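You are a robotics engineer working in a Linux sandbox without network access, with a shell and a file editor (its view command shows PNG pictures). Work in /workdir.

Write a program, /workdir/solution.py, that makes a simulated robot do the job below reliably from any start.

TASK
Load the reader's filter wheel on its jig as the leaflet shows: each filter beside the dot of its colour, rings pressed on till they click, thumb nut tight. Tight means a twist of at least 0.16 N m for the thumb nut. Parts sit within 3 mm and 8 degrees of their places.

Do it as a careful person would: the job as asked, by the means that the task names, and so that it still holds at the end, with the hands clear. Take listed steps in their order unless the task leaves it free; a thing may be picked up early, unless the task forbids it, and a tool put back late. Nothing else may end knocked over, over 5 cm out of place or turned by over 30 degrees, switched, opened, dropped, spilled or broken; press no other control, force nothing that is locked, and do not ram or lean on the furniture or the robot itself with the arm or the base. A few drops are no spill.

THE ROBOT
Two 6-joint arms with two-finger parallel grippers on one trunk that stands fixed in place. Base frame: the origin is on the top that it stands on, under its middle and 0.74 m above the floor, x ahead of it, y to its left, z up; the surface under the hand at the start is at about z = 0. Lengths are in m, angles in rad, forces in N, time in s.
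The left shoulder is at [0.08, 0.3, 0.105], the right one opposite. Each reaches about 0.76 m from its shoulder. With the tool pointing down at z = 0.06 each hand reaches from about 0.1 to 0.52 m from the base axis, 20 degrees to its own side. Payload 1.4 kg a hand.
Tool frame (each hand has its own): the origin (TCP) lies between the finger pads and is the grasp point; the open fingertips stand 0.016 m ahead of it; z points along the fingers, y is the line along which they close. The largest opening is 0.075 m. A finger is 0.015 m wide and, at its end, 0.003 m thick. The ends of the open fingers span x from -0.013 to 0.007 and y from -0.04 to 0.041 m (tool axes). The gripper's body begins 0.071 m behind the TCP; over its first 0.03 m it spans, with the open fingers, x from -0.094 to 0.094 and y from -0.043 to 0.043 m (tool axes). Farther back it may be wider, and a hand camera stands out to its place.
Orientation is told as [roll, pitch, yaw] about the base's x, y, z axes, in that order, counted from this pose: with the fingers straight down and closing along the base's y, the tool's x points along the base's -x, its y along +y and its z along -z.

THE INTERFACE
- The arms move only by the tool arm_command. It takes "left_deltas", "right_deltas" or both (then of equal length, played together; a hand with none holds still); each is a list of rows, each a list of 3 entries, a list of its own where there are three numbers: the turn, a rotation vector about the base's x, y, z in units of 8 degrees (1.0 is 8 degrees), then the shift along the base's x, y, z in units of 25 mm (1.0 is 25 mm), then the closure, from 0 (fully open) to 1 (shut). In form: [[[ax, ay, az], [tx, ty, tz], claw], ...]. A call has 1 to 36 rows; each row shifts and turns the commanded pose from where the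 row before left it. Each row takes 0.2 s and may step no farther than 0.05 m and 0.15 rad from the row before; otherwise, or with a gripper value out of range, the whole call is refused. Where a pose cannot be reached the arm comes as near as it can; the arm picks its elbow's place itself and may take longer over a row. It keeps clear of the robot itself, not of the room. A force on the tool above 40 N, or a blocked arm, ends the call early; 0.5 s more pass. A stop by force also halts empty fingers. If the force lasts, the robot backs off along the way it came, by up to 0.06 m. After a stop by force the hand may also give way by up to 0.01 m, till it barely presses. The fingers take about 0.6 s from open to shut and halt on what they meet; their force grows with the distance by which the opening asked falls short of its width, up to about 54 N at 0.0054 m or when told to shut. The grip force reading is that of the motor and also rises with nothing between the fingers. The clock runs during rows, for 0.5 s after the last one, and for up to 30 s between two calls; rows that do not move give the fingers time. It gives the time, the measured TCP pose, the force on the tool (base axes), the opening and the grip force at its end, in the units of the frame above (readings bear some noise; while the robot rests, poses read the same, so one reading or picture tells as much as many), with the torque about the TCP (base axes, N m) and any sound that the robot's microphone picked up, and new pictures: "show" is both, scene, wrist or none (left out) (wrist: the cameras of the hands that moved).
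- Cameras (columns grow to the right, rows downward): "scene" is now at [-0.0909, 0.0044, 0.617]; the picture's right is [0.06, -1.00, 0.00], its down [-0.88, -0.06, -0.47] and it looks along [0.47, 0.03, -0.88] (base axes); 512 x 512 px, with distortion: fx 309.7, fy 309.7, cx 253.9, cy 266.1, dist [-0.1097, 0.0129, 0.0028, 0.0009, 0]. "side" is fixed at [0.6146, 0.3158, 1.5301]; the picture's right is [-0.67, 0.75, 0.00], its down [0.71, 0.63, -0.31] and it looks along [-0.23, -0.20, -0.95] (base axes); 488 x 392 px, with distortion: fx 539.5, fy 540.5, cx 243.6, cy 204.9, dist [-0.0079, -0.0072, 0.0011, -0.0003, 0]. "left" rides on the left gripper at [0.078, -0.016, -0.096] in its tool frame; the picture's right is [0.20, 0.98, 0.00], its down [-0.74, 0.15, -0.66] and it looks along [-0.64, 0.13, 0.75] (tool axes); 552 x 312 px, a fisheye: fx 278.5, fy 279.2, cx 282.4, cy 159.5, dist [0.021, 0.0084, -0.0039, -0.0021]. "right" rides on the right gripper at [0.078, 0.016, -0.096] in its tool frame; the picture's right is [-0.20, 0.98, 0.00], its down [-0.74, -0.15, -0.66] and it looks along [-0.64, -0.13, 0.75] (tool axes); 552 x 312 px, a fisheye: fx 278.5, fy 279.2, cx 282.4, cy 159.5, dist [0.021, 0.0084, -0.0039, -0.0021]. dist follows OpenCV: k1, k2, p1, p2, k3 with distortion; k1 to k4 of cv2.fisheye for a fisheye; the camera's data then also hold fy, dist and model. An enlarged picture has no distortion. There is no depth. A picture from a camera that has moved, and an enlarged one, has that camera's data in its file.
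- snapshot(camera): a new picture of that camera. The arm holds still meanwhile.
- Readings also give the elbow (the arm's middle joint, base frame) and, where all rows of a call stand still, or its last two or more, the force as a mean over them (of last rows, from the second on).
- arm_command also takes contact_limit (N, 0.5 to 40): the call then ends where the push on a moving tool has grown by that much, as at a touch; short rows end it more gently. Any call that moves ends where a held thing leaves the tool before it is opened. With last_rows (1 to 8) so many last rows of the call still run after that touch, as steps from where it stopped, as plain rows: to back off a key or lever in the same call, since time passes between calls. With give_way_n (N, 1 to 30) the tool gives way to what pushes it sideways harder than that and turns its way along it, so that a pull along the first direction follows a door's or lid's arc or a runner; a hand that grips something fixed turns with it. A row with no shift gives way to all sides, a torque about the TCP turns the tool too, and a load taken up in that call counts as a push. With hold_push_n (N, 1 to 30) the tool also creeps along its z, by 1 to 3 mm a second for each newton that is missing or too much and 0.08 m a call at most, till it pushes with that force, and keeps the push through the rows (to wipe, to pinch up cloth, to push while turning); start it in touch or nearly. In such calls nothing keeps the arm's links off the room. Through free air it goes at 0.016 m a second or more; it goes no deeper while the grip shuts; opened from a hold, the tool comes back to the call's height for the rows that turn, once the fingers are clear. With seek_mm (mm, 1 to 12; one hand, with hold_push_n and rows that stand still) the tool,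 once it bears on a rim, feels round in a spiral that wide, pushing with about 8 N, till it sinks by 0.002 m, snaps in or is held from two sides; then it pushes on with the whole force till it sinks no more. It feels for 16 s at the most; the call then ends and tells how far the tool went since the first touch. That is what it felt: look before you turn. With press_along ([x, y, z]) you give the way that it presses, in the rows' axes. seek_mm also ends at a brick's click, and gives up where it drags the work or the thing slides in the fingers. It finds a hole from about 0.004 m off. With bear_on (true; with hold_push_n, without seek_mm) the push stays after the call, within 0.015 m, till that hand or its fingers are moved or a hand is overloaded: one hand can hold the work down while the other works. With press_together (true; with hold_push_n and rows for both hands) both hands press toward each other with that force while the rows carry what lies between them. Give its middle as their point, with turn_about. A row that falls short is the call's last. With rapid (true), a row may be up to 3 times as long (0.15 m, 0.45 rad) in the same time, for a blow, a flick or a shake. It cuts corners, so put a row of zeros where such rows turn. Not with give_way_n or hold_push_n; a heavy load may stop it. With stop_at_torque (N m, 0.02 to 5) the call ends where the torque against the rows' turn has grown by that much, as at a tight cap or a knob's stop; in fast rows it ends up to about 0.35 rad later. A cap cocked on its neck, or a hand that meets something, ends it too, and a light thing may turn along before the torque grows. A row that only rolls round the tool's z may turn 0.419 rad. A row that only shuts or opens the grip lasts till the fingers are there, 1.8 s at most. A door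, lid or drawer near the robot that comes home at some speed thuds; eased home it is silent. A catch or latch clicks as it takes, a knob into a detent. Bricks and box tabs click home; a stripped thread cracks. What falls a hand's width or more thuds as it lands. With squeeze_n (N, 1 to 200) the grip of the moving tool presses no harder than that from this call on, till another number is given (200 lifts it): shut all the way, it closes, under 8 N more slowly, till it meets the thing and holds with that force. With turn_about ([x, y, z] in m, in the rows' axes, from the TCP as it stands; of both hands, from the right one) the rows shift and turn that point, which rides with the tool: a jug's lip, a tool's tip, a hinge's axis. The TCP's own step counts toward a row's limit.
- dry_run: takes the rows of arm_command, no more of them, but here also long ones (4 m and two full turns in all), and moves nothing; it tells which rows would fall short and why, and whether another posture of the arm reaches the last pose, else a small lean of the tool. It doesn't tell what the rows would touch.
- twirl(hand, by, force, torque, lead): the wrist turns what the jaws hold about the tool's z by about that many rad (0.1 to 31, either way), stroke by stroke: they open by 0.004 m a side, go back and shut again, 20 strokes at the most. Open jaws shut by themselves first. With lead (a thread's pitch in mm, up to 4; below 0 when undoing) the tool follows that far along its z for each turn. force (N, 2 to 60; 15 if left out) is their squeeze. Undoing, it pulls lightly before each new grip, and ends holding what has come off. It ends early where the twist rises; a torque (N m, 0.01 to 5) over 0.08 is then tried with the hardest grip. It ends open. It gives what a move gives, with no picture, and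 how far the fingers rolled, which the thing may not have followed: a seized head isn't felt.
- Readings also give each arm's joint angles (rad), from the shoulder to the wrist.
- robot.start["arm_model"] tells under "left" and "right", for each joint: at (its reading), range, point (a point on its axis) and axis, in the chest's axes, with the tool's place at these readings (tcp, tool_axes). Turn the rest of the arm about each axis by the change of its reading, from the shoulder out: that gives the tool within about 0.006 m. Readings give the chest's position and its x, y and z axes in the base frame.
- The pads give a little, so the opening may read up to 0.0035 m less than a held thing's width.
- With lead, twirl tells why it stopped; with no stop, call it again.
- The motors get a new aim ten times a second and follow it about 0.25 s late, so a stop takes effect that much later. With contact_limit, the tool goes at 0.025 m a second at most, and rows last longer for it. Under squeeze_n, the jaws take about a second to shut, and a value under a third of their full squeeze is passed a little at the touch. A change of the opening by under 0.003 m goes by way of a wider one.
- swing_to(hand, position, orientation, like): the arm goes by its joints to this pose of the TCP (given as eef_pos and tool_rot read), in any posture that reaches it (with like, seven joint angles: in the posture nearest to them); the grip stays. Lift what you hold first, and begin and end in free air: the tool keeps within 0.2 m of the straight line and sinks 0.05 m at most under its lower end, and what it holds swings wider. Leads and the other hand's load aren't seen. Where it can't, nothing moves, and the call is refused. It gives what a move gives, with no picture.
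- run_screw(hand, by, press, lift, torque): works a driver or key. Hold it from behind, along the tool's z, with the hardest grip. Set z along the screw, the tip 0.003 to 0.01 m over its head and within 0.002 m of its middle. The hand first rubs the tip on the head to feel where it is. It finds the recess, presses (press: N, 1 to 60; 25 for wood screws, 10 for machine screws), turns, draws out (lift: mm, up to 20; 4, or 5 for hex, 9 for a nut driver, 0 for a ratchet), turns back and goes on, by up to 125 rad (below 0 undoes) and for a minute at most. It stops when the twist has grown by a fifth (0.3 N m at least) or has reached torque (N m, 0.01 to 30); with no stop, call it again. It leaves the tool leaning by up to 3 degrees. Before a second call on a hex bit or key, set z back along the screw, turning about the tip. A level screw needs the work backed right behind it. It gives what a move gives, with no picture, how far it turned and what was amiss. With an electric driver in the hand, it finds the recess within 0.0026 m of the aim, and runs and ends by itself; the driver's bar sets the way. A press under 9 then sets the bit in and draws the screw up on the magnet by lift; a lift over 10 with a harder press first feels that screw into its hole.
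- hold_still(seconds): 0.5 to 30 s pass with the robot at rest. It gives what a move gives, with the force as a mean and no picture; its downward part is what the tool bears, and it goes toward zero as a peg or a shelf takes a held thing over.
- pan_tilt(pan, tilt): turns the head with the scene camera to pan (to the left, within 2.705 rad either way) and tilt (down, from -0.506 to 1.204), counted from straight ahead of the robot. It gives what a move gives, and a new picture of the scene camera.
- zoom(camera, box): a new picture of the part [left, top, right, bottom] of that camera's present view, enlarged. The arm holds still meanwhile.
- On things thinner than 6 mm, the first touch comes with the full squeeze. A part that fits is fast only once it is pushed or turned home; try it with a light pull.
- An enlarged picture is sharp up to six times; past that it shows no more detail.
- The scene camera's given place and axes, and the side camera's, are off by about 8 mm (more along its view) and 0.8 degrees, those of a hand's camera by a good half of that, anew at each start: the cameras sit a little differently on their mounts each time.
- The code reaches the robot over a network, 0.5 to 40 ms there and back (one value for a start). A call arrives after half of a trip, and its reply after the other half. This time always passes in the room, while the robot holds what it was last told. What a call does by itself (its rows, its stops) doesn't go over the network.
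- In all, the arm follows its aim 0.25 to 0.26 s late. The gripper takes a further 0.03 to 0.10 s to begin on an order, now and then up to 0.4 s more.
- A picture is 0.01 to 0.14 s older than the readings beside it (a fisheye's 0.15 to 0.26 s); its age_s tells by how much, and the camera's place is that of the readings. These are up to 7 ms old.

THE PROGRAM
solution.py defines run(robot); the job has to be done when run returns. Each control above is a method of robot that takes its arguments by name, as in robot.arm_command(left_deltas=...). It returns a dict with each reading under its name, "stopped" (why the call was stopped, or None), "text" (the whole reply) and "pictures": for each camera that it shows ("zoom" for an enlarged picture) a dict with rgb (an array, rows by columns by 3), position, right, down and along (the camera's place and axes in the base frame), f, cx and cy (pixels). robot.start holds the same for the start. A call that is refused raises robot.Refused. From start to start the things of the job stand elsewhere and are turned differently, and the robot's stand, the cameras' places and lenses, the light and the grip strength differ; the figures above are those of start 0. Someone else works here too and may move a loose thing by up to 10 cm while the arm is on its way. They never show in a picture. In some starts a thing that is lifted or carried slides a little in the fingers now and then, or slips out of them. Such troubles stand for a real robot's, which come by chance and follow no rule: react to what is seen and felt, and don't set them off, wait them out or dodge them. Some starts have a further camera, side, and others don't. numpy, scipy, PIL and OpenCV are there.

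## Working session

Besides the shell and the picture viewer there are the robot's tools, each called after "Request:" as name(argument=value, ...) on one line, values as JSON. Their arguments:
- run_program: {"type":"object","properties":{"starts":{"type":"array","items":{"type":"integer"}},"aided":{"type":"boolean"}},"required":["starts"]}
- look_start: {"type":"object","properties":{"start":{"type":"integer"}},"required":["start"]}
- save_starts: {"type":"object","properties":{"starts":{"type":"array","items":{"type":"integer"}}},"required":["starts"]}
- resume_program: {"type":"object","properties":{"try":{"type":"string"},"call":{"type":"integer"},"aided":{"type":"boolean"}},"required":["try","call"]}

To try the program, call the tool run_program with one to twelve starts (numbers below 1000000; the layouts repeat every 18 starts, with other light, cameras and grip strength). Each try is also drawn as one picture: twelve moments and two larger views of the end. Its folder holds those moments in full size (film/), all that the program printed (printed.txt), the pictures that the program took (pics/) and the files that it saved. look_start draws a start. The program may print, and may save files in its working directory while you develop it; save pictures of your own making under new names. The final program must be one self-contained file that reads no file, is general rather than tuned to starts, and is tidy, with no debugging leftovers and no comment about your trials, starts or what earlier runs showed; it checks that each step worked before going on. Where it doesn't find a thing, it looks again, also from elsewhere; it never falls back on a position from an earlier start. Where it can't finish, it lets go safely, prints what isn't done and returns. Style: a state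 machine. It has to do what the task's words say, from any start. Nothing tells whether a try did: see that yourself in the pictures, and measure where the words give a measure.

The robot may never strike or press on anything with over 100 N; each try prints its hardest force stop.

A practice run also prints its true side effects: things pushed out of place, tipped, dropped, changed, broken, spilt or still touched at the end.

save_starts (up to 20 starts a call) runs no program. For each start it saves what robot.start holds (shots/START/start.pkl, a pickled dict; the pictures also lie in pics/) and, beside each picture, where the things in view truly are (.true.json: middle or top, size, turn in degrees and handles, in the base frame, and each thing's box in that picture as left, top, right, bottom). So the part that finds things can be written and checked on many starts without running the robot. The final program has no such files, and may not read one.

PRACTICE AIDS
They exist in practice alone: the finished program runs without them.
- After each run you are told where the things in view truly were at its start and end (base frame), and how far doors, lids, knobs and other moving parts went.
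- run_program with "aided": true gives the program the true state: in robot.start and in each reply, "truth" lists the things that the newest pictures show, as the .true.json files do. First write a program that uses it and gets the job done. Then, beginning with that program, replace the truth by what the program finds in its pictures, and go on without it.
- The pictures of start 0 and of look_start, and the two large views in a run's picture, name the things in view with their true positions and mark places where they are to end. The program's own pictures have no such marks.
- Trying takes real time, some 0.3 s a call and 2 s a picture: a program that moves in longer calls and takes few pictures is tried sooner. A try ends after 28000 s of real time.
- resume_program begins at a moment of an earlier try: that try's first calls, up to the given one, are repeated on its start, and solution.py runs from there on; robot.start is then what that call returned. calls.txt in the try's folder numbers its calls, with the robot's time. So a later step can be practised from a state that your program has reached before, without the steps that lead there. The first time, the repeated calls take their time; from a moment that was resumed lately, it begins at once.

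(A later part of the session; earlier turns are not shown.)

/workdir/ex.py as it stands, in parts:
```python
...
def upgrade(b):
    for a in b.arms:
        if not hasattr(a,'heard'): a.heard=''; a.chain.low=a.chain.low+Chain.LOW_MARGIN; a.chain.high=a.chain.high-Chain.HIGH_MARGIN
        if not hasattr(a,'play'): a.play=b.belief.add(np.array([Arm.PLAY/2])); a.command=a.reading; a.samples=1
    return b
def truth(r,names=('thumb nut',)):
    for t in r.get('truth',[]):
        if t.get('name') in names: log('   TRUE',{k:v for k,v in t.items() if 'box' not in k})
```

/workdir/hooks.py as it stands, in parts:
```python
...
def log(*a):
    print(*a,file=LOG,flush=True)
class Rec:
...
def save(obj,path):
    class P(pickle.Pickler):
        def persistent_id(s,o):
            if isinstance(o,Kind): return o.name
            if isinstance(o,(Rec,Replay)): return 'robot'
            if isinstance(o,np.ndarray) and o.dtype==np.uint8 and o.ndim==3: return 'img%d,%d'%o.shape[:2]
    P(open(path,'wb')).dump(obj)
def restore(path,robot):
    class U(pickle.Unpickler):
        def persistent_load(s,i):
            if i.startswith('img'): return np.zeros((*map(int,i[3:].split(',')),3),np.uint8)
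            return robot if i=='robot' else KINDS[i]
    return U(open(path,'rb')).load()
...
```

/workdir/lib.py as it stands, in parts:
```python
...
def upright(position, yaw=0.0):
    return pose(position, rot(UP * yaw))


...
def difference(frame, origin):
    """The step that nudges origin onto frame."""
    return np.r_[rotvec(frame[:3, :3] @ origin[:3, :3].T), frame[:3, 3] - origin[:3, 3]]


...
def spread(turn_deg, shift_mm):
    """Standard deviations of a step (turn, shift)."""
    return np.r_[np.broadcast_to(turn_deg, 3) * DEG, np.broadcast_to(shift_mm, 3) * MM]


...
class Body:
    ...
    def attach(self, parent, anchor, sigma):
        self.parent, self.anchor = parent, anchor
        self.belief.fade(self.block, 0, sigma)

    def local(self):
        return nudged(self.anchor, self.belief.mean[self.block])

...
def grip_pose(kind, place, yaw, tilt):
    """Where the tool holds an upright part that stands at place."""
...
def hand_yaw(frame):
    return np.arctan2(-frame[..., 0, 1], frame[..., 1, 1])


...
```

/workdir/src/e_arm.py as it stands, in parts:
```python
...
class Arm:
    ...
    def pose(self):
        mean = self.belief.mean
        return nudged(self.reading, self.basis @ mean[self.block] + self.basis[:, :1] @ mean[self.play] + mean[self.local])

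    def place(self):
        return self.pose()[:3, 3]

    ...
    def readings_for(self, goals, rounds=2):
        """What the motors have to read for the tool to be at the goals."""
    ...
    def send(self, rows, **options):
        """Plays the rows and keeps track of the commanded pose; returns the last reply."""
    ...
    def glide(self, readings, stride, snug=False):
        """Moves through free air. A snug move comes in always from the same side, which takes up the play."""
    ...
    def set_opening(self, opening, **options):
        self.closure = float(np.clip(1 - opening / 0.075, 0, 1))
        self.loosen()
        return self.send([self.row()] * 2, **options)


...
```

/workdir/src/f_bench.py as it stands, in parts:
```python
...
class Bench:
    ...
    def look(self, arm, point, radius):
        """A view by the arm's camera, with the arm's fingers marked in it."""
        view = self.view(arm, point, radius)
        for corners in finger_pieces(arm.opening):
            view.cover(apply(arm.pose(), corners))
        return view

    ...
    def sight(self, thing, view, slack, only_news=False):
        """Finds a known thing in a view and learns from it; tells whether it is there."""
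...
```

Request:
resume_program(try="runs/019_start0", call=406, aided=true)

```text
start 0: the program ran to its end; ended at 808 s after 31 calls; force stops 0; side effects: wheel nut is still touched; picture: runs/020_start0/film.png
truly, at the start (base frame, m): filter wheel middle [0.215, 0.226, 0.013], turned -70.0 degrees; purple filter middle [0.323, -0.171, 0.009], turned -94.0 degrees; blue filter middle [0.172, 0.016, 0.009], turned -176.0 degrees; green filter middle [0.301, -0.293, 0.009], turned -134.0 degrees; yellow filter middle [0.296, -0.218, 0.009], turned -156.0 degrees; orange filter middle [0.179, -0.111, 0.009], turned -31.0 degrees; red filter middle [0.209, -0.055, 0.009], turned -135.0 degrees; dust cover middle [0.475, 0.35, 0.009], turned 66.0 degrees; retaining ring middle [0.406, -0.138, 0.008], turned -6.0 degrees; retaining ring middle [0.397, -0.203, 0.008], turned -101.0 degrees; retaining ring middle [0.416, -0.308, 0.008], turned -70.0 degrees; retaining ring middle [0.488, -0.029, 0.008], turned 19.0 degrees; retaining ring middle [0.466, -0.174, 0.008], turned -5.0 degrees; retaining ring middle [0.564, -0.239, 0.008], turned -28.0 degrees; thumb nut middle [0.479, 0.153, 0.012], turned -127.0 degrees; red sample tube middle [0.268, -0.431, 0.065], turned -90.0 degrees
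truly, at the end (base frame, m): filter wheel middle [0.387, 0.02, 0.027], turned -91.0 degrees; purple filter middle [0.386, -0.032, 0.026], turned -94.0 degrees; blue filter middle [0.431, -0.007, 0.026], turned -145.0 degrees; green filter middle [0.432, 0.045, 0.026], turned -93.0 degrees; yellow filter middle [0.387, 0.072, 0.026], turned -127.0 degrees; orange filter middle [0.342, 0.047, 0.026], turned -2.0 degrees; red filter middle [0.341, -0.005, 0.026], turned -115.0 degrees; dust cover middle [0.387, 0.02, 0.049], turned 14.0 degrees; retaining ring middle [0.387, 0.072, 0.03], turned 4.0 degrees; retaining ring middle [0.386, -0.032, 0.03], turned -81.0 degrees; retaining ring middle [0.432, 0.045, 0.03], turned -30.0 degrees; retaining ring middle [0.341, -0.006, 0.03], turned -1.0 degrees; retaining ring middle [0.431, -0.007, 0.03], turned 25.0 degrees; retaining ring middle [0.342, 0.046, 0.03], turned -18.0 degrees; thumb nut middle [0.387, 0.02, 0.074], turned 111.0 degrees; blue sample tube middle [0.268, -0.557, 0.065], turned -90.0 degrees
```

```bash
cd /workdir && cut -c1-420 runs/020_start0/log.txt
```

```text
   TRUE {'name': 'filter wheel', 'centre': [0.387, 0.02, 0.027], 'size': [0.142, 0.146, 0.026], 'yaw': -91.0, 'tilt': 0, 'foot_top_z': [0.014, 0.04]}
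   TRUE {'name': 'thumb nut', 'centre': [0.387, 0.02, 0.076], 'size': [0.03, 0.03, 0.024], 'yaw': -117.0, 'tilt': 0, 'foot_top_z': [0.064, 0.088]}
[408] t=758.0 left rows 16 {'hold_push_n': 3, 'press_along': [0, 0, -1], 'stop_at_torque': 0.2} at [384.16  30.17  92.42] yaw -105 lean 23.5 open 28.2 F [-4.   2.9  2.8] M [-0.12, -0.37, -0.01]  
time_s: 758.0
left_eef_pos: [0.3857, 0.0193, 0.0952]
left_tool_rot: [0.012, -0.45, -1.805]
left_wrist_force: [-4.0, 2.9, 2.8]
left_mean force: [-5.69, 3.85, 3.31]
left_ft_torque: [-0.12, -0.37, -0.01]
left_opening: 0.0282
left_gripper_force: 54.1
left_joint angles: [0.644, 0.503, 0.0, 1.307, 1.131, 1.166, -1.117]
left_elbow: [0.1784, 0.2136, 0.3363]
right_eef_pos: [0.1015, -0.5359, 0.1987]
right_tool_rot: [-0.002, -0.262, -1.391]
right_wrist_force: [-0.5, 0.0, -0.3]
right_mean force: [-0.42, 0.23, -0.13]
right_ft_torque: [0.0, 0.0, -0.03]
right_opening: 0.045
right_gripper_force: 0.0
right_joint angles: [-1.396, -0.154, 0.0, 1.658, 1.377, 1.571, -0.005]
right_elbow: [0.055, -0.2784, 0.366]
left joints allow a turn about the tool's z of: [0.873, -3.316]
chest position: [-0.0001, 0.0, 0.105]
chest axes: [[1.0, 0.0, 0.0001], [0.0, 1.0, 0.0], [-0.0001, 0.0, 1.0]]
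head pan, tilt: [0.063, 1.082]
  [409] match nut share 0.90 n 71 at [382.66  24.99  63.48] d [-0.65 -0.73 -0.58] [ 0.13  0.74 -0.93] rest [0.01 0.01 0.01]
  [409] match wheel share 0.73 n 65 at [382.29  24.76  14.11] d [ 0.38 -0.15 -0.36] [-0.4  -0.19  0.03] rest [-0.    0.02  0.01]
  OFF (True, True) [-0.89 -0.46  0.01] [0.25 0.37 6.76] held [ 6.57 -0.04 28.72]
   TRUE {'name': 'filter wheel', 'centre': [0.387, 0.02, 0.027], 'size': [0.142, 0.146, 0.026], 'yaw': -91.0, 'tilt': 0, 'foot_top_z': [0.014, 0.04]}
   TRUE {'name': 'thumb nut', 'centre': [0.387, 0.02, 0.075], 'size': [0.03, 0.03, 0.024], 'yaw': 149.0, 'tilt': 0, 'foot_top_z': [0.063, 0.087]}
[411] t=759.5 left rows 2 {} at [383.92  30.2   90.89] yaw -105 lean 23.9 open 43.5 F [-1.9  1.1  0.7] M [0.04, -0.04, 0.02]  
   TRUE {'name': 'filter wheel', 'centre': [0.387, 0.02, 0.027], 'size': [0.142, 0.146, 0.026], 'yaw': -91.0, 'tilt': 0, 'foot_top_z': [0.014, 0.04]}
   TRUE {'name': 'thumb nut', 'centre': [0.387, 0.02, 0.075], 'size': [0.03, 0.03, 0.024], 'yaw': 149.0, 'tilt': 0, 'foot_top_z': [0.063, 0.087]}
[413] t=765.4 left rows 26 {} at [377.74  22.73  88.37] yaw 28 lean 24.1 open 43.5 F [ 2.  -1.4 -0.7] M [0.02, 0.0, 0.05]  
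  [414] match wheel share 0.83 n 91 at [382.87  25.85  14.46] d [-0.2  -0.1   0.05] [0.18 0.9  0.38] rest [ 0.03  0.03 -0.04]
  [414] match nut share 0.89 n 120 at [382.61  24.69  64.13] d [ 0.9  -0.98 -0.  ] [-0.32 -0.34  0.69] rest [-0.02 -0.02  0.02]
True True [ 0.    0.05 49.74]
grip err [0.08 0.09 0.07] [-0.5  -0.22  4.52]
[415] t=767.6 left rows 7 {} at [378.    22.74  91.06] yaw 28 lean 24.0 open 43.5 F [ 0.6  0.5 -0.4] M [0.04, 0.03, -0.05]  
grip err [0.08 0.09 0.06] [-0.22 -0.53  1.4 ]
[416] t=769.5 left rows 2 {'squeeze_n': 20} at [377.15  22.17  91.52] yaw 28 lean 24.0 open 29.3 F [ 2.  -2.   0.2] M [-0.02, -0.03, 0.0]  
[417] t=774.3 left rows 21 {'stop_at_torque': 0.2} at [384.89  31.17  91.46] yaw -105 lean 23.9 open 29.3 F [-3.   1.4 -0.9] M [-0.08, -0.19, 0.05]  
  [418] match nut share 0.86 n 68 at [383.46  26.23  64.2 ] d [-1.09 -0.12 -0.26] [0.32 1.18 0.45] rest [0.   0.02 0.01]
  [418] match wheel share 0.88 n 75 at [383.24  24.46  14.04] d [ 0.19 -0.34 -0.07] [ 0.55 -0.5  -0.04] rest [-0.  0.  0.]
  OFF (True, True) [ 0.06 -0.31 -0.  ] [-0.06  0.61  7.09] held [ 5.38 -0.22 27.92]
   TRUE {'name': 'filter wheel', 'centre': [0.387, 0.02, 0.027], 'size': [0.142, 0.146, 0.026], 'yaw': -91.0, 'tilt': 0, 'foot_top_z': [0.014, 0.04]}
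   TRUE {'name': 'thumb nut', 'centre': [0.387, 0.02, 0.075], 'size': [0.03, 0.03, 0.024], 'yaw': 17.0, 'tilt': 0, 'foot_top_z': [0.063, 0.087]}
[420] t=775.8 left rows 2 {} at [384.73  31.78  91.74] yaw -105 lean 24.0 open 43.6 F [-2.4  1.2  0.2] M [0.02, -0.03, 0.04]  
   TRUE {'name': 'filter wheel', 'centre': [0.387, 0.02, 0.027], 'size': [0.142, 0.146, 0.026], 'yaw': -91.0, 'tilt': 0, 'foot_top_z': [0.014, 0.04]}
   TRUE {'name': 'thumb nut', 'centre': [0.387, 0.02, 0.075], 'size': [0.03, 0.03, 0.024], 'yaw': 17.0, 'tilt': 0, 'foot_top_z': [0.063, 0.087]}
[422] t=781.6 left rows 26 {} at [376.97  22.24  91.15] yaw 28 lean 24.2 open 43.6 F [-1.2  0.2 -0.9] M [-0.02, -0.01, 0.0]  
  [423] match wheel share 0.84 n 94 at [382.38  25.92  14.16] d [-0.13  0.08  0.07] [-0.32  0.94  0.09] rest [ 0.01  0.01 -0.02]
  [423] match nut share 0.85 n 115 at [383.14  25.25  63.31] d [ 0.81 -1.01 -0.01] [ 0.21  0.18 -0.45] rest [ 0.07  0.06 -0.03]
True True [-0.02 -0.02 49.47]
grip err [0.01 0.22 0.01] [0.02 0.43 1.08]
[424] t=784.0 left rows 7 {} at [377.9   21.98  92.23] yaw 28 lean 24.2 open 43.6 F [ 1.9 -0.5  0. ] M [-0.04, 0.03, -0.01]  
grip err [0.1  0.27 0.11] [-0.11  0.35 -0.04]
[425] t=785.9 left rows 2 {'squeeze_n': 20} at [377.32  22.18  91.71] yaw 28 lean 24.1 open 28.9 F [-1.   0.7 -0.2] M [-0.06, -0.06, 0.0]  
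[426] t=790.8 left rows 21 {'stop_at_torque': 0.2} at [384.52  30.8   91.47] yaw -105 lean 23.9 open 28.8 F [ 4.7 -2.1  2.3] M [-0.02, 0.0, 0.0]  
  [427] match nut share 0.91 n 72 at [382.9   25.62  63.99] d [-0.99 -0.02 -0.18] [0.1  0.82 0.72] rest [0.   0.02 0.01]
  [427] match wheel share 0.90 n 76 at [382.56  23.83  14.25] d [ 0.07 -0.37 -0.1 ] [-0.13 -1.16  0.18] rest [-0.01 -0.   -0.  ]
  OFF (True, True) [ 0.28 -0.11 -0.  ] [0.28 0.9  6.41] held [ 5.7  -0.1  28.31]
   TRUE {'name': 'filter wheel', 'centre': [0.387, 0.02, 0.027], 'size': [0.142, 0.146, 0.026], 'yaw': -91.0, 'tilt': 0, 'foot_top_z': [0.014, 0.04]}
   TRUE {'name': 'thumb nut', 'centre': [0.387, 0.02, 0.074], 'size': [0.03, 0.03, 0.024], 'yaw': -117.0, 'tilt': 0, 'foot_top_z': [0.062, 0.086]}
[429] t=792.2 left rows 2 {} at [384.05  31.82  91.38] yaw -105 lean 23.9 open 42.9 F [-0.9  1.2 -1.4] M [0.0, -0.02, 0.01]  
   TRUE {'name': 'filter wheel', 'centre': [0.387, 0.02, 0.027], 'size': [0.142, 0.146, 0.026], 'yaw': -91.0, 'tilt': 0, 'foot_top_z': [0.014, 0.04]}
   TRUE {'name': 'thumb nut', 'centre': [0.387, 0.02, 0.074], 'size': [0.03, 0.03, 0.024], 'yaw': -117.0, 'tilt': 0, 'foot_top_z': [0.062, 0.086]}
[431] t=798.1 left rows 26 {} at [377.58  21.83  91.51] yaw 28 lean 24.1 open 42.9 F [ 1.4 -1.6  0.9] M [-0.03, 0.02, 0.05]  
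  [432] match wheel share 0.85 n 89 at [382.7   25.85  14.39] d [-0.14 -0.    0.  ] [0.01 0.85 0.32] rest [ 0.02  0.02 -0.03]
  [432] match nut share 0.87 n 118 at [383.17  25.23  62.82] d [ 0.65 -1.01 -0.01] [ 0.25  0.15 -0.27] rest [ 0.06  0.05 -0.03]
True True [-0.05 -0.01 48.93]
grip err [-0.02  0.15  0.11] [-0.32  0.77  0.41]
[433] t=800.3 left rows 7 {} at [377.26  23.42  90.9 ] yaw 28 lean 24.1 open 42.9 F [ 0.3  0.4 -0.8] M [-0.01, 0.0, 0.01]  
grip err [-0.19  0.05 -0.04] [ 0.57 -1.09  0.75]
[434] t=802.2 left rows 2 {'squeeze_n': 20} at [377.21  22.34  90.72] yaw 28 lean 24.0 open 29.3 F [-1.3  1.7  0.4] M [-0.01, -0.03, -0.01]  
[435] t=807.2 left rows 22 {'stop_at_torque': 0.2} at [384.9   31.33  90.97] yaw -105 lean 23.9 open 29.3 F [-4.7  1.1 -4. ] M [-0.08, -0.24, 0.01]  
  [436] match nut share 0.95 n 76 at [383.46  26.46  63.37] d [-0.91 -0.46 -0.45] [0.58 1.15 0.13] rest [0.01 0.01 0.  ]
  [436] match wheel share 0.87 n 75 at [383.09  24.87  14.17] d [ 0.15 -0.29 -0.03] [ 0.4  -0.15  0.1 ] rest [-0.    0.01  0.01]
  OFF (True, True) [ 0.18  0.01 -0.  ] [-0.22  0.47  6.46] held [ 5.45 -0.35 27.92]
   TRUE {'name': 'filter wheel', 'centre': [0.387, 0.02, 0.027], 'size': [0.142, 0.146, 0.026], 'yaw': -91.0, 'tilt': 0, 'foot_top_z': [0.014, 0.04]}
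   TRUE {'name': 'thumb nut', 'centre': [0.387, 0.02, 0.074], 'size': [0.03, 0.03, 0.024], 'yaw': 111.0, 'tilt': 0, 'foot_top_z': [0.062, 0.086]}
```

```bash
cd /workdir && cat > solution.py <<'EOF'
import sys
sys.path.insert(0,'/workdir')
from ex import *
def arc(a,place,y0,y1,tilt,step=7):
    n=int(abs(y1-y0)/(step*DEG))+1
    H=a.pose(); about=lambda ang:pose(place)@upright([0,0,0],ang)@pose(-place)
    goals=[about(ang)@H for ang in np.linspace(0,y1-y0,n+1)]
    R=a.readings_for(goals)
    return [a.row(difference(q,p)) for p,q in zip(R,R[1:])]
def run(robot):
    robot=Rec(robot); robot.n=Rec.count=437; b=upgrade(restore('/workdir/runs/020_start0/ck437.pkl',robot))
    w=[t for t in b.things if t.kind is WHEEL][0]; a=b.arms[0]; t=[t for t in b.things if t.parent is a][0]
    seat=pose([0,0,.0426]); tilt=24*DEG
    def tr():
        truth(robot.snapshot(camera='scene'),('thumb nut',))
    h=.0485
    for i in range(18):
        t.attach(w,upright([0,0,h],0),spread((.1,.1,1),(.1,.1,.5)))
        a.set_opening(NUT.width+OPEN_PLAY)
        G=lambda y:grip_pose(NUT,t.place(),y,tilt)
        a.glide(a.readings_for([G(y) for y in np.linspace(hand_yaw(a.pose()),28*DEG,20)]),.035)
        v=b.look(a,t.place()+UP*.005,.09); log(b.sight(w,v,FIXED),b.sight(t,v,spread(1,1)),t.local()[:3,3]*1e3)
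        h=t.local()[2,3]
        e=difference(G(28*DEG),a.pose()); log('grip err',e[:3]/DEG,e[3:]*1e3)
        a.set_opening(0,squeeze_n=20)
        r=a.send(arc(a,t.place(),hand_yaw(a.pose()),-105*DEG,tilt)+[a.row()]*2,stop_at_torque=.2)
        h-=.00046
        tr()
        if r['stopped']:
            log(r['text']); save(b,f'ck{Rec.count}.pkl')
            r=robot.hold_still(seconds=1); log(r['left_ft_torque']); tr()
            break
EOF
```

```text
(no output)
```

Request:
resume_program(try="runs/020_start0", call=437, aided=true)

```text
start 0: the program ran to its end; ended at 957 s after 68 calls; force stops 0; side effects: wheel nut is still touched; picture: runs/021_start0/film.png
truly, at the start (base frame, m): filter wheel middle [0.215, 0.226, 0.013], turned -70.0 degrees; purple filter middle [0.323, -0.171, 0.009], turned -94.0 degrees; blue filter middle [0.172, 0.016, 0.009], turned -176.0 degrees; green filter middle [0.301, -0.293, 0.009], turned -134.0 degrees; yellow filter middle [0.296, -0.218, 0.009], turned -156.0 degrees; orange filter middle [0.179, -0.111, 0.009], turned -31.0 degrees; red filter middle [0.209, -0.055, 0.009], turned -135.0 degrees; dust cover middle [0.475, 0.35, 0.009], turned 66.0 degrees; retaining ring middle [0.406, -0.138, 0.008], turned -6.0 degrees; retaining ring middle [0.397, -0.203, 0.008], turned -101.0 degrees; retaining ring middle [0.416, -0.308, 0.008], turned -70.0 degrees; retaining ring middle [0.488, -0.029, 0.008], turned 19.0 degrees; retaining ring middle [0.466, -0.174, 0.008], turned -5.0 degrees; retaining ring middle [0.564, -0.239, 0.008], turned -28.0 degrees; thumb nut middle [0.479, 0.153, 0.012], turned -127.0 degrees; red sample tube middle [0.268, -0.431, 0.065], turned -90.0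 degrees
truly, at the end (base frame, m): filter wheel middle [0.387, 0.02, 0.027], turned -91.0 degrees; purple filter middle [0.386, -0.032, 0.026], turned -94.0 degrees; blue filter middle [0.431, -0.007, 0.026], turned -145.0 degrees; green filter middle [0.432, 0.045, 0.026], turned -93.0 degrees; yellow filter middle [0.387, 0.072, 0.026], turned -127.0 degrees; orange filter middle [0.342, 0.047, 0.026], turned -2.0 degrees; red filter middle [0.341, -0.005, 0.026], turned -115.0 degrees; dust cover middle [0.387, 0.02, 0.049], turned 14.0 degrees; retaining ring middle [0.387, 0.072, 0.03], turned 4.0 degrees; retaining ring middle [0.386, -0.032, 0.03], turned -81.0 degrees; retaining ring middle [0.432, 0.045, 0.03], turned -30.0 degrees; retaining ring middle [0.341, -0.006, 0.03], turned -1.0 degrees; retaining ring middle [0.431, -0.007, 0.03], turned 25.0 degrees; retaining ring middle [0.342, 0.046, 0.03], turned -18.0 degrees; thumb nut middle [0.387, 0.02, 0.069], turned -150.0 degrees; blue sample tube middle [0.268, -0.557, 0.065], turned -90.0 degrees
```

```bash
cd /workdir && grep -v "match\|rows 2 " runs/021_start0/log.txt | cut -c1-300
```

```text
[439] t=813.8 left rows 22 {} at [376.98  21.56  91.43] yaw 28 lean 24.1 open 43.3 F [-0.6  1.1 -0.2] M [-0.04, 0.02, -0.05]  
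True True [-0.01  0.01 48.48]
grip err [0.13 0.31 0.25] [ 0.2   1.13 -0.27]
[442] t=821.5 left rows 21 {'stop_at_torque': 0.2} at [384.7   31.36  90.67] yaw -105 lean 23.8 open 28.9 F [-4.   2.5 -1.7] M [0.1, -0.11, -0.01]  
   TRUE {'name': 'thumb nut', 'centre': [0.387, 0.02, 0.074], 'size': [0.03, 0.03, 0.024], 'yaw': -23.0, 'tilt': 0, 'foot_top_z': [0.062, 0.086]}
[445] t=827.7 left rows 22 {} at [376.77  21.8   90.64] yaw 28 lean 23.9 open 42.9 F [-0.6  2.1 -0.1] M [-0.01, 0.0, -0.02]  
True True [-0.01  0.02 47.98]
grip err [ 0.09 -0.07  0.11] [0.5  1.04 0.14]
[448] t=836.0 left rows 21 {'stop_at_torque': 0.2} at [384.71  31.9   90.27] yaw -105 lean 23.8 open 29.1 F [ 5.2 -3.6  2.1] M [0.12, 0.12, -0.01]  
   TRUE {'name': 'thumb nut', 'centre': [0.387, 0.02, 0.073], 'size': [0.03, 0.03, 0.024], 'yaw': -153.0, 'tilt': 0, 'foot_top_z': [0.061, 0.085]}
[451] t=842.2 left rows 22 {} at [376.61  21.37  90.86] yaw 28 lean 24.1 open 42.7 F [-1.2  2.1 -1.6] M [-0.01, -0.02, 0.0]  
True True [-0.01  0.02 47.45]
grip err [-0.08  0.07  0.04] [ 0.81  1.25 -0.59]
[454] t=849.6 left rows 22 {'stop_at_torque': 0.2} at [384.72  31.64  89.61] yaw -105 lean 23.5 open 29.5 F [-3.9  2.5 -1.3] M [0.05, -0.17, 0.03]  
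   TRUE {'name': 'thumb nut', 'centre': [0.387, 0.02, 0.073], 'size': [0.03, 0.03, 0.024], 'yaw': 74.0, 'tilt': 0, 'foot_top_z': [0.061, 0.085]}
[457] t=855.8 left rows 22 {} at [377.3   21.65  89.11] yaw 28 lean 23.7 open 43.5 F [-2.3  2.5 -1.2] M [-0.07, 0.03, -0.01]  
True True [-0.02  0.02 47.12]
grip err [ 0.14 -0.31  0.17] [0.44 1.3  0.79]
[460] t=864.0 left rows 21 {'stop_at_torque': 0.2} at [385.19  31.9   88.38] yaw -105 lean 23.8 open 28.9 F [-5.6  3.8 -1.8] M [-0.02, -0.2, 0.06]  
   TRUE {'name': 'thumb nut', 'centre': [0.387, 0.02, 0.072], 'size': [0.03, 0.03, 0.024], 'yaw': -59.0, 'tilt': 0, 'foot_top_z': [0.06, 0.084]}
[463] t=870.1 left rows 22 {} at [377.25  20.86  88.82] yaw 28 lean 24.1 open 42.6 F [ 0.8 -1.1  1. ] M [-0.01, 0.01, -0.01]  
True True [-0.01  0.01 46.61]
grip err [-0.02  0.09  0.23] [0.17 1.74 0.61]
[466] t=877.3 left rows 21 {'stop_at_torque': 0.2} at [384.84  31.27  88.51] yaw -105 lean 23.4 open 29.4 F [-2.3  1.4 -3.5] M [0.0, -0.16, 0.04]  
   TRUE {'name': 'thumb nut', 'centre': [0.387, 0.02, 0.072], 'size': [0.03, 0.03, 0.024], 'yaw': 169.0, 'tilt': 0, 'foot_top_z': [0.06, 0.084]}
[469] t=883.7 left rows 22 {} at [376.86  21.85  88.76] yaw 28 lean 24.0 open 43.3 F [-1.9  1.3 -0.7] M [-0.01, 0.01, -0.01]  
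True True [-0.01  0.02 46.05]
grip err [0.29 0.1  0.32] [0.88 1.13 0.05]
[472] t=891.1 left rows 22 {'stop_at_torque': 0.2} at [384.09  30.76  87.87] yaw -105 lean 23.3 open 29.2 F [-4.3  2.6 -1.9] M [0.03, 0.0, 0.02]  
   TRUE {'name': 'thumb nut', 'centre': [0.387, 0.02, 0.071], 'size': [0.03, 0.03, 0.024], 'yaw': 35.0, 'tilt': 0, 'foot_top_z': [0.059, 0.083]}
[475] t=897.3 left rows 22 {} at [377.56  21.03  87.86] yaw 28 lean 24.1 open 42.9 F [0.1 0.  0.8] M [-0.02, -0.02, -0.02]  
True True [-0.01  0.02 45.63]
grip err [0.19 0.21 0.14] [-0.13  1.34  0.56]
[478] t=904.3 left rows 21 {'stop_at_torque': 0.2} at [384.65  31.58  87.03] yaw -105 lean 23.4 open 29.0 F [-2.   0.8 -1.2] M [-0.02, -0.26, 0.01]  
   TRUE {'name': 'thumb nut', 'centre': [0.387, 0.02, 0.071], 'size': [0.03, 0.03, 0.024], 'yaw': -96.0, 'tilt': 0, 'foot_top_z': [0.059, 0.083]}
[481] t=910.5 left rows 22 {} at [376.79  21.72  87.44] yaw 28 lean 24.0 open 42.9 F [ 0.7 -0.5  1.1] M [0.0, 0.01, 0.0]  
True True [-0.02  0.02 45.15]
grip err [0.09 0.05 0.12] [0.54 0.64 0.75]
[484] t=917.9 left rows 21 {'stop_at_torque': 0.2} at [384.97  31.66  86.77] yaw -105 lean 23.8 open 29.2 F [ 5.4 -3.2  1.4] M [0.11, 0.14, 0.01]  
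   TRUE {'name': 'thumb nut', 'centre': [0.387, 0.02, 0.07], 'size': [0.03, 0.03, 0.024], 'yaw': 131.0, 'tilt': 0, 'foot_top_z': [0.058, 0.082]}
[487] t=924.0 left rows 22 {} at [376.54  20.53  87.11] yaw 28 lean 24.2 open 43.1 F [-0.3  1.2  0.1] M [-0.03, 0.01, -0.02]  
True True [-0.01  0.02 44.75]
grip err [-0.14  0.04  0.21] [0.95 1.91 0.38]
[490] t=932.0 left rows 22 {'stop_at_torque': 0.2} at [385.33  32.51  86.65] yaw -105 lean 23.7 open 28.5 F [ 5.4 -3.   0.3] M [0.14, 0.2, 0.04]  
   TRUE {'name': 'thumb nut', 'centre': [0.387, 0.02, 0.07], 'size': [0.03, 0.03, 0.024], 'yaw': -1.0, 'tilt': 0, 'foot_top_z': [0.058, 0.082]}
[493] t=938.2 left rows 22 {} at [377.49  22.09  87.04] yaw 28 lean 23.9 open 42.5 F [-1.4  2.1 -0.6] M [0.01, 0.01, -0.02]  
True True [-0.02  0.02 44.19]
grip err [ 0.02 -0.21  0.02] [0.36 0.75 0.06]
[496] t=945.4 left rows 21 {'stop_at_torque': 0.2} at [384.07  30.75  85.32] yaw -105 lean 23.6 open 29.2 F [-4.8  2.9 -0.6] M [-0.1, -0.2, -0.07]  
   TRUE {'name': 'thumb nut', 'centre': [0.387, 0.02, 0.069], 'size': [0.03, 0.03, 0.024], 'yaw': -133.0, 'tilt': 0, 'foot_top_z': [0.057, 0.081]}
[499] t=951.6 left rows 22 {} at [376.83  21.9   86.35] yaw 28 lean 24.1 open 43.5 F [-1.3  1.8 -0.3] M [-0.01, 0.03, 0.01]  
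True True [-0.02  0.01 43.67]
grip err [-0.05  0.01  0.2 ] [0.63 0.71 0.17]
[502] t=955.4 left rows 21 {'stop_at_torque': 0.2} at [376.74  24.65  85.57] yaw 13 lean 24.2 open 29.0 F [-1.3  1.2  0.3] M [0.06, 0.02, -0.02] stopped in row 3 (left hand): the torque grew by the amount asked; the commanded pose is now the measured one {'stopped in row 3 (left hand)': 'the torque 
   TRUE {'name': 'thumb nut', 'centre': [0.387, 0.02, 0.069], 'size': [0.03, 0.03, 0.024], 'yaw': -150.0, 'tilt': 0, 'foot_top_z': [0.057, 0.081]}
time_s: 955.4
left_eef_pos: [0.3792, 0.0106, 0.0883]
left_tool_rot: [-0.071, -0.428, 0.281]
left_wrist_force: [-1.3, 1.2, 0.3]
left_ft_torque: [0.06, 0.02, -0.02]
left_opening: 0.029
left_gripper_force: 15.5
left_joint angles: [0.782, 0.443, 0.0, 1.426, 0.988, 1.904, 0.998]
left_elbow: [0.1556, 0.2021, 0.342]
right_eef_pos: [0.1015, -0.536, 0.1985]
right_tool_rot: [0.0, -0.26, -1.391]
right_wrist_force: [-1.1, 0.3, -0.3]
right_ft_torque: [0.04, 0.01, 0.05]
right_opening: 0.045
right_gripper_force: 0.1
right_joint angles: [-1.396, -0.152, 0.0, 1.656, 1.377, 1.569, -0.005]
right_elbow: [0.0585, -0.2776, 0.3661]
left joints allow a turn about the tool's z of: [3.142, -1.047]
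chest position: [-0.0001, 0.0, 0.105]
chest axes: [[1.0, 0.0, 0.0], [0.0, 1.0, 0.0], [0.0, 0.0, 1.0]]
head pan, tilt: [0.063, 1.082]
stopped in row 3 (left hand): the torque grew by the amount asked; the commanded pose is now the measured one
[0.08, -0.02, 0.0]
   TRUE {'name': 'thumb nut', 'centre': [0.387, 0.02, 0.069], 'size': [0.03, 0.03, 0.024], 'yaw': -150.0, 'tilt': 0, 'foot_top_z': [0.057, 0.081]}
```

```bash
cd /workdir && ls runs/021_start0/*.pkl && cat > solution.py <<'EOF'
import sys,glob
sys.path.insert(0,'/workdir')
from ex import *
def arc(a,place,y0,y1,tilt,step=7):
    n=int(abs(y1-y0)/(step*DEG))+1
    H=a.pose(); about=lambda ang:pose(place)@upright([0,0,0],ang)@pose(-place)
    goals=[about(ang)@H for ang in np.linspace(0,y1-y0,n+1)]
    R=a.readings_for(goals)
    return [a.row(difference(q,p)) for p,q in zip(R,R[1:])]
def run(robot):
    robot=Rec(robot); robot.n=Rec.count=503; b=upgrade(restore('/workdir/runs/021_start0/ck503.pkl',robot))
    w=[t for t in b.things if t.kind is WHEEL][0]; a=b.arms[0]; t=[t for t in b.things if t.kind is NUT][0]
    def tr():
        truth(robot.snapshot(camera='scene'),('thumb nut',))
    for sq,n in ((20,10),(200,14)):
        a.set_opening(0,squeeze_n=sq)
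        for i in range(n):
            r=a.send(arc(a,t.place(),0,-3*DEG,0,2)+[a.row()]*3); log('  grip',r['left_gripper_force'],'joints',a.joints/DEG); tr()
EOF
```

```text
runs/021_start0/calls.pkl
runs/021_start0/ck503.pkl
```

Request:
resume_program(try="runs/021_start0", call=503, aided=true)

```text
start 0: the program ran to its end; ended at 996 s after 50 calls; force stops 0; side effects: wheel nut is still touched; picture: runs/022_start0/film.png
truly, at the start (base frame, m): filter wheel middle [0.215, 0.226, 0.013], turned -70.0 degrees; purple filter middle [0.323, -0.171, 0.009], turned -94.0 degrees; blue filter middle [0.172, 0.016, 0.009], turned -176.0 degrees; green filter middle [0.301, -0.293, 0.009], turned -134.0 degrees; yellow filter middle [0.296, -0.218, 0.009], turned -156.0 degrees; orange filter middle [0.179, -0.111, 0.009], turned -31.0 degrees; red filter middle [0.209, -0.055, 0.009], turned -135.0 degrees; dust cover middle [0.475, 0.35, 0.009], turned 66.0 degrees; retaining ring middle [0.406, -0.138, 0.008], turned -6.0 degrees; retaining ring middle [0.397, -0.203, 0.008], turned -101.0 degrees; retaining ring middle [0.416, -0.308, 0.008], turned -70.0 degrees; retaining ring middle [0.488, -0.029, 0.008], turned 19.0 degrees; retaining ring middle [0.466, -0.174, 0.008], turned -5.0 degrees; retaining ring middle [0.564, -0.239, 0.008], turned -28.0 degrees; thumb nut middle [0.479, 0.153, 0.012], turned -127.0 degrees; red sample tube middle [0.268, -0.431, 0.065], turned -90.0 degrees
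truly, at the end (base frame, m): filter wheel middle [0.387, 0.02, 0.027], turned -91.0 degrees; purple filter middle [0.386, -0.032, 0.026], turned -94.0 degrees; blue filter middle [0.431, -0.007, 0.026], turned -145.0 degrees; green filter middle [0.432, 0.045, 0.026], turned -93.0 degrees; yellow filter middle [0.387, 0.072, 0.026], turned -127.0 degrees; orange filter middle [0.342, 0.047, 0.026], turned -2.0 degrees; red filter middle [0.341, -0.005, 0.026], turned -115.0 degrees; dust cover middle [0.387, 0.02, 0.049], turned 14.0 degrees; retaining ring middle [0.387, 0.072, 0.03], turned 4.0 degrees; retaining ring middle [0.386, -0.032, 0.03], turned -81.0 degrees; retaining ring middle [0.432, 0.045, 0.03], turned -30.0 degrees; retaining ring middle [0.341, -0.006, 0.03], turned -1.0 degrees; retaining ring middle [0.431, -0.007, 0.03], turned 25.0 degrees; retaining ring middle [0.342, 0.046, 0.03], turned -18.0 degrees; thumb nut middle [0.387, 0.02, 0.069], turned -160.0 degrees; blue sample tube middle [0.268, -0.557, 0.065], turned -90.0 degrees
```

```bash
cd /workdir && sed -e "s/'name': 'thumb nut', 'centre'://; s/'size': \[0.03, 0.03, 0.024\],//" runs/022_start0/log.txt | cut -c1-220 | paste - - - | cut -c1-330
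```

```text
[504] t=956.4 left rows 2 {'squeeze_n': 20} at [376.63  24.65  85.66] yaw 13 lean 24.1 open 28.6 F [-0.1  0.8 -0.3] M [0.02, 0.02, -0.03]  	[505] t=958.0 left rows 5 {} at [376.71  24.76  85.71] yaw 11 lean 24.0 open 28.6 F [-1.9  2.2 -2.2] M [-0.13, -0.07, 0.21]  	  grip 16.2 joints [ 44.58  25.1   82.22  55.92 108.52  55.58]
   TRUE { [0.387, 0.02, 0.069],  'yaw': -151.0, 'tilt': 0, 'foot_top_z': [0.057, 0.081]}	[507] t=959.6 left rows 5 {} at [376.63  25.41  85.7 ] yaw 8 lean 24.2 open 28.6 F [ 0.5 -1.9 -0.1] M [0.03, -0.01, 0.19]  	  grip 16.5 joints [ 44.4   24.18  83.59  54.09 107.72  52.31]
   TRUE { [0.387, 0.02, 0.069],  'yaw': -153.0, 'tilt': 0, 'foot_top_z': [0.057, 0.081]}	[509] t=961.2 left rows 5 {} at [376.47  25.44  85.72] yaw 5 lean 24.0 open 28.7 F [-0.7 -1.  -1.3] M [-0.02, 0.06, 0.26]  	  grip 17.0 joints [ 44.29  23.89  84.22  53.   106.91  49.1 ]
   TRUE { [0.387, 0.02, 0.069],  'yaw': -156.0, 'tilt': 0, 'foot_top_z': [0.057, 0.081]}	[511] t=962.9 left rows 5 {} at [376.91  25.87  85.66] yaw 2 lean 24.2 open 29.1 F [-0.3 -0.7  0.5] M [0.01, -0.03, 0.23]  	  grip 18.0 joints [ 44.12  23.32  85.03  51.68 106.    45.89]
   TRUE { [0.387, 0.02, 0.069],  'yaw': -157.0, 'tilt': 0, 'foot_top_z': [0.057, 0.081]}	[513] t=964.5 left rows 5 {} at [377.35  25.88  85.5 ] yaw -1 lean 24.3 open 29.2 F [-2.5  1.6 -1.8] M [-0.05, -0.11, 0.26]  	  grip 18.8 joints [ 44.    22.69  86.    50.31 105.08  42.91]
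   TRUE { [0.387, 0.02, 0.069],  'yaw': -157.0, 'tilt': 0, 'foot_top_z': [0.057, 0.081]}	[515] t=966.1 left rows 5 {} at [377.47  26.08  85.47] yaw -4 lean 24.2 open 29.3 F [ 0.5 -2.   0.3] M [0.0, 0.01, 0.23]  	  grip 18.7 joints [ 43.72  22.29  86.57  49.22 104.11  39.48]
   TRUE { [0.387, 0.02, 0.069],  'yaw': -157.0, 'tilt': 0, 'foot_top_z': [0.057, 0.081]}	[517] t=967.8 left rows 5 {} at [377.94  26.28  85.59] yaw -7 lean 24.6 open 29.3 F [ 2.9 -2.2  0.7] M [0.12, 0.07, 0.15]  	  grip 18.4 joints [ 43.6   21.6   87.72  47.61 103.08  35.92]
   TRUE { [0.387, 0.02, 0.069],  'yaw': -157.0, 'tilt': 0, 'foot_top_z': [0.057, 0.081]}	[519] t=969.4 left rows 5 {} at [378.66  26.96  85.79] yaw -10 lean 24.6 open 29.2 F [ 1.6 -3.3 -0.1] M [-0.01, -0.01, 0.19]  	  grip 17.7 joints [ 43.32  21.43  88.18  46.7  102.1   33.12]
   TRUE { [0.387, 0.02, 0.069],  'yaw': -157.0, 'tilt': 0, 'foot_top_z': [0.057, 0.081]}	[521] t=971.0 left rows 5 {} at [379.68  27.02  86.1 ] yaw -13 lean 24.5 open 28.9 F [ 3.1 -3.2 -0.2] M [0.06, 0.01, 0.19]  	  grip 17.0 joints [ 42.91  21.03  88.58  45.78 100.5   29.68]
   TRUE { [0.387, 0.02, 0.069],  'yaw': -157.0, 'tilt': 0, 'foot_top_z': [0.057, 0.081]}	[523] t=972.6 left rows 5 {} at [379.96  26.49  86.11] yaw -17 lean 24.5 open 28.9 F [-1.8  1.2 -4.5] M [-0.06, -0.07, 0.12]  	  grip 16.4 joints [42.8  20.8  88.92 45.09 99.18 26.3 ]
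   TRUE { [0.387, 0.02, 0.069],  'yaw': -157.0, 'tilt': 0, 'foot_top_z': [0.057, 0.081]}	[525] t=973.6 left rows 2 {'squeeze_n': 200} at [379.38  26.11  86.14] yaw -17 lean 24.5 open 28.2 F [ 2.  -1.8 -1.4] M [-0.08, 0.05, 0.05]  	[526] t=975.2 left rows 5 {} at [379.89  26.47  86.04] yaw -19 lean 24.7 open 28.1 F [ 1.3 -1.2 -1.
  grip 51.1 joints [42.69 20.51 89.61 44.18 98.61 24.18]	   TRUE { [0.387, 0.02, 0.069],  'yaw': -157.0, 'tilt': 0, 'foot_top_z': [0.057, 0.081]}	[528] t=976.8 left rows 5 {} at [379.75  26.53  85.91] yaw -22 lean 24.9 open 28.1 F [ 2.9 -3.5  0.2] M [0.02, 0.05, 0.26]  
  grip 50.7 joints [42.51 20.11 90.13 43.37 97.4  21.31]	   TRUE { [0.387, 0.02, 0.069],  'yaw': -160.0, 'tilt': 0, 'foot_top_z': [0.057, 0.081]}	[530] t=978.5 left rows 5 {} at [380.08  26.28  85.93] yaw -24 lean 25.0 open 28.0 F [ 1.3 -3.3 -0.1] M [0.2, 0.07, 0.45]  
  grip 50.2 joints [42.28 19.88 90.58 42.8  96.37 19.31]	   TRUE { [0.387, 0.02, 0.069],  'yaw': -160.0, 'tilt': 0, 'foot_top_z': [0.057, 0.081]}	[532] t=980.1 left rows 5 {} at [380.79  26.41  85.9 ] yaw -26 lean 24.9 open 28.0 F [ 2.4 -3.8  0.1] M [0.08, 0.06, 0.53]  
  grip 50.4 joints [41.88 19.82 90.7  42.28 94.88 16.67]	   TRUE { [0.387, 0.02, 0.069],  'yaw': -160.0, 'tilt': 0, 'foot_top_z': [0.057, 0.081]}	[534] t=981.7 left rows 5 {} at [380.53  26.86  85.9 ] yaw -28 lean 24.9 open 28.2 F [ 2.5 -3.6 -0.8] M [0.16, -0.05, 0.74]  
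  grip 51.4 joints [41.71 19.71 90.81 42.23 93.91 14.5 ]	   TRUE { [0.387, 0.02, 0.069],  'yaw': -160.0, 'tilt': 0, 'foot_top_z': [0.057, 0.081]}	[536] t=983.4 left rows 5 {} at [380.27  26.59  85.89] yaw -31 lean 24.6 open 28.3 F [-1.1 -2.4 -2.3] M [0.2, -0.01, 0.84]  
  grip 51.8 joints [41.48 19.71 90.81 42.28 92.48 12.2 ]	   TRUE { [0.387, 0.02, 0.069],  'yaw': -160.0, 'tilt': 0, 'foot_top_z': [0.057, 0.081]}	[538] t=985.0 left rows 5 {} at [379.62  26.85  85.78] yaw -33 lean 24.6 open 28.6 F [-2.  -0.7 -3.6] M [-0.04, 0.04, 0.87]  
  grip 52.7 joints [41.42 19.6  90.99 42.11 91.67  9.91]	   TRUE { [0.387, 0.02, 0.069],  'yaw': -160.0, 'tilt': 0, 'foot_top_z': [0.057, 0.081]}	[540] t=986.6 left rows 5 {} at [380.45  26.65  85.91] yaw -37 lean 24.8 open 28.7 F [ 2.1 -3.2 -1.4] M [0.12, -0.01, 0.79]  
  grip 53.2 joints [41.02 19.48 91.21 41.71 90.13  6.59]	   TRUE { [0.387, 0.02, 0.069],  'yaw': -160.0, 'tilt': 0, 'foot_top_z': [0.057, 0.081]}	[542] t=988.2 left rows 5 {} at [380.82  26.75  85.94] yaw -40 lean 24.9 open 28.7 F [ 2.  -3.9 -1. ] M [0.06, 0.07, 0.8]  
  grip 54.0 joints [40.79 19.42 91.27 41.48 88.58  3.09]	   TRUE { [0.387, 0.02, 0.069],  'yaw': -160.0, 'tilt': 0, 'foot_top_z': [0.057, 0.081]}	[544] t=989.9 left rows 5 {} at [380.19  27.16  85.69] yaw -44 lean 24.6 open 28.9 F [-1.5  1.1 -2.9] M [-0.03, -0.01, 0.63]  
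  grip 52.8 joints [40.62 19.6  90.99 41.88 87.09 -0.52]	   TRUE { [0.387, 0.02, 0.069],  'yaw': -160.0, 'tilt': 0, 'foot_top_z': [0.057, 0.081]}	[546] t=991.5 left rows 5 {} at [379.82  27.75  85.96] yaw -47 lean 24.4 open 28.8 F [-2.4  0.3 -3.2] M [0.01, -0.06, 0.57]  
  grip 52.7 joints [40.28 19.6  90.93 42.28 85.71 -3.9 ]	   TRUE { [0.387, 0.02, 0.069],  'yaw': -160.0, 'tilt': 0, 'foot_top_z': [0.057, 0.081]}	[548] t=993.2 left rows 5 {} at [381.09  27.71  85.94] yaw -52 lean 24.6 open 28.2 F [-2.2  0.1 -3.8] M [-0.02, -0.09, 0.29]  
  grip 51.1 joints [39.99 19.82 90.7  42.4  83.82 -8.48]	   TRUE { [0.387, 0.02, 0.069],  'yaw': -160.0, 'tilt': 0, 'foot_top_z': [0.057, 0.081]}	[550] t=994.8 left rows 5 {} at [381.32  27.43  85.98] yaw -54 lean 24.9 open 28.1 F [-0.2 -2.3 -1.8] M [0.09, -0.06, 0.4]  
  grip 50.5 joints [ 39.82  19.82  90.7   42.28  82.91 -10.49]	   TRUE { [0.387, 0.02, 0.069],  'yaw': -160.0, 'tilt': 0, 'foot_top_z': [0.057, 0.081]}	[552] t=996.4 left rows 5 {} at [381.46  26.76  86.28] yaw -56 lean 24.9 open 28.0 F [-1.2 -1.2 -3.6] M [0.02, -0.23, 0.62]  
  grip 49.9 joints [ 39.71  20.    90.3   42.69  81.88 -12.78]	   TRUE { [0.387, 0.02, 0.069],  'yaw': -160.0, 'tilt': 0, 'foot_top_z': [0.057, 0.081]}	
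```

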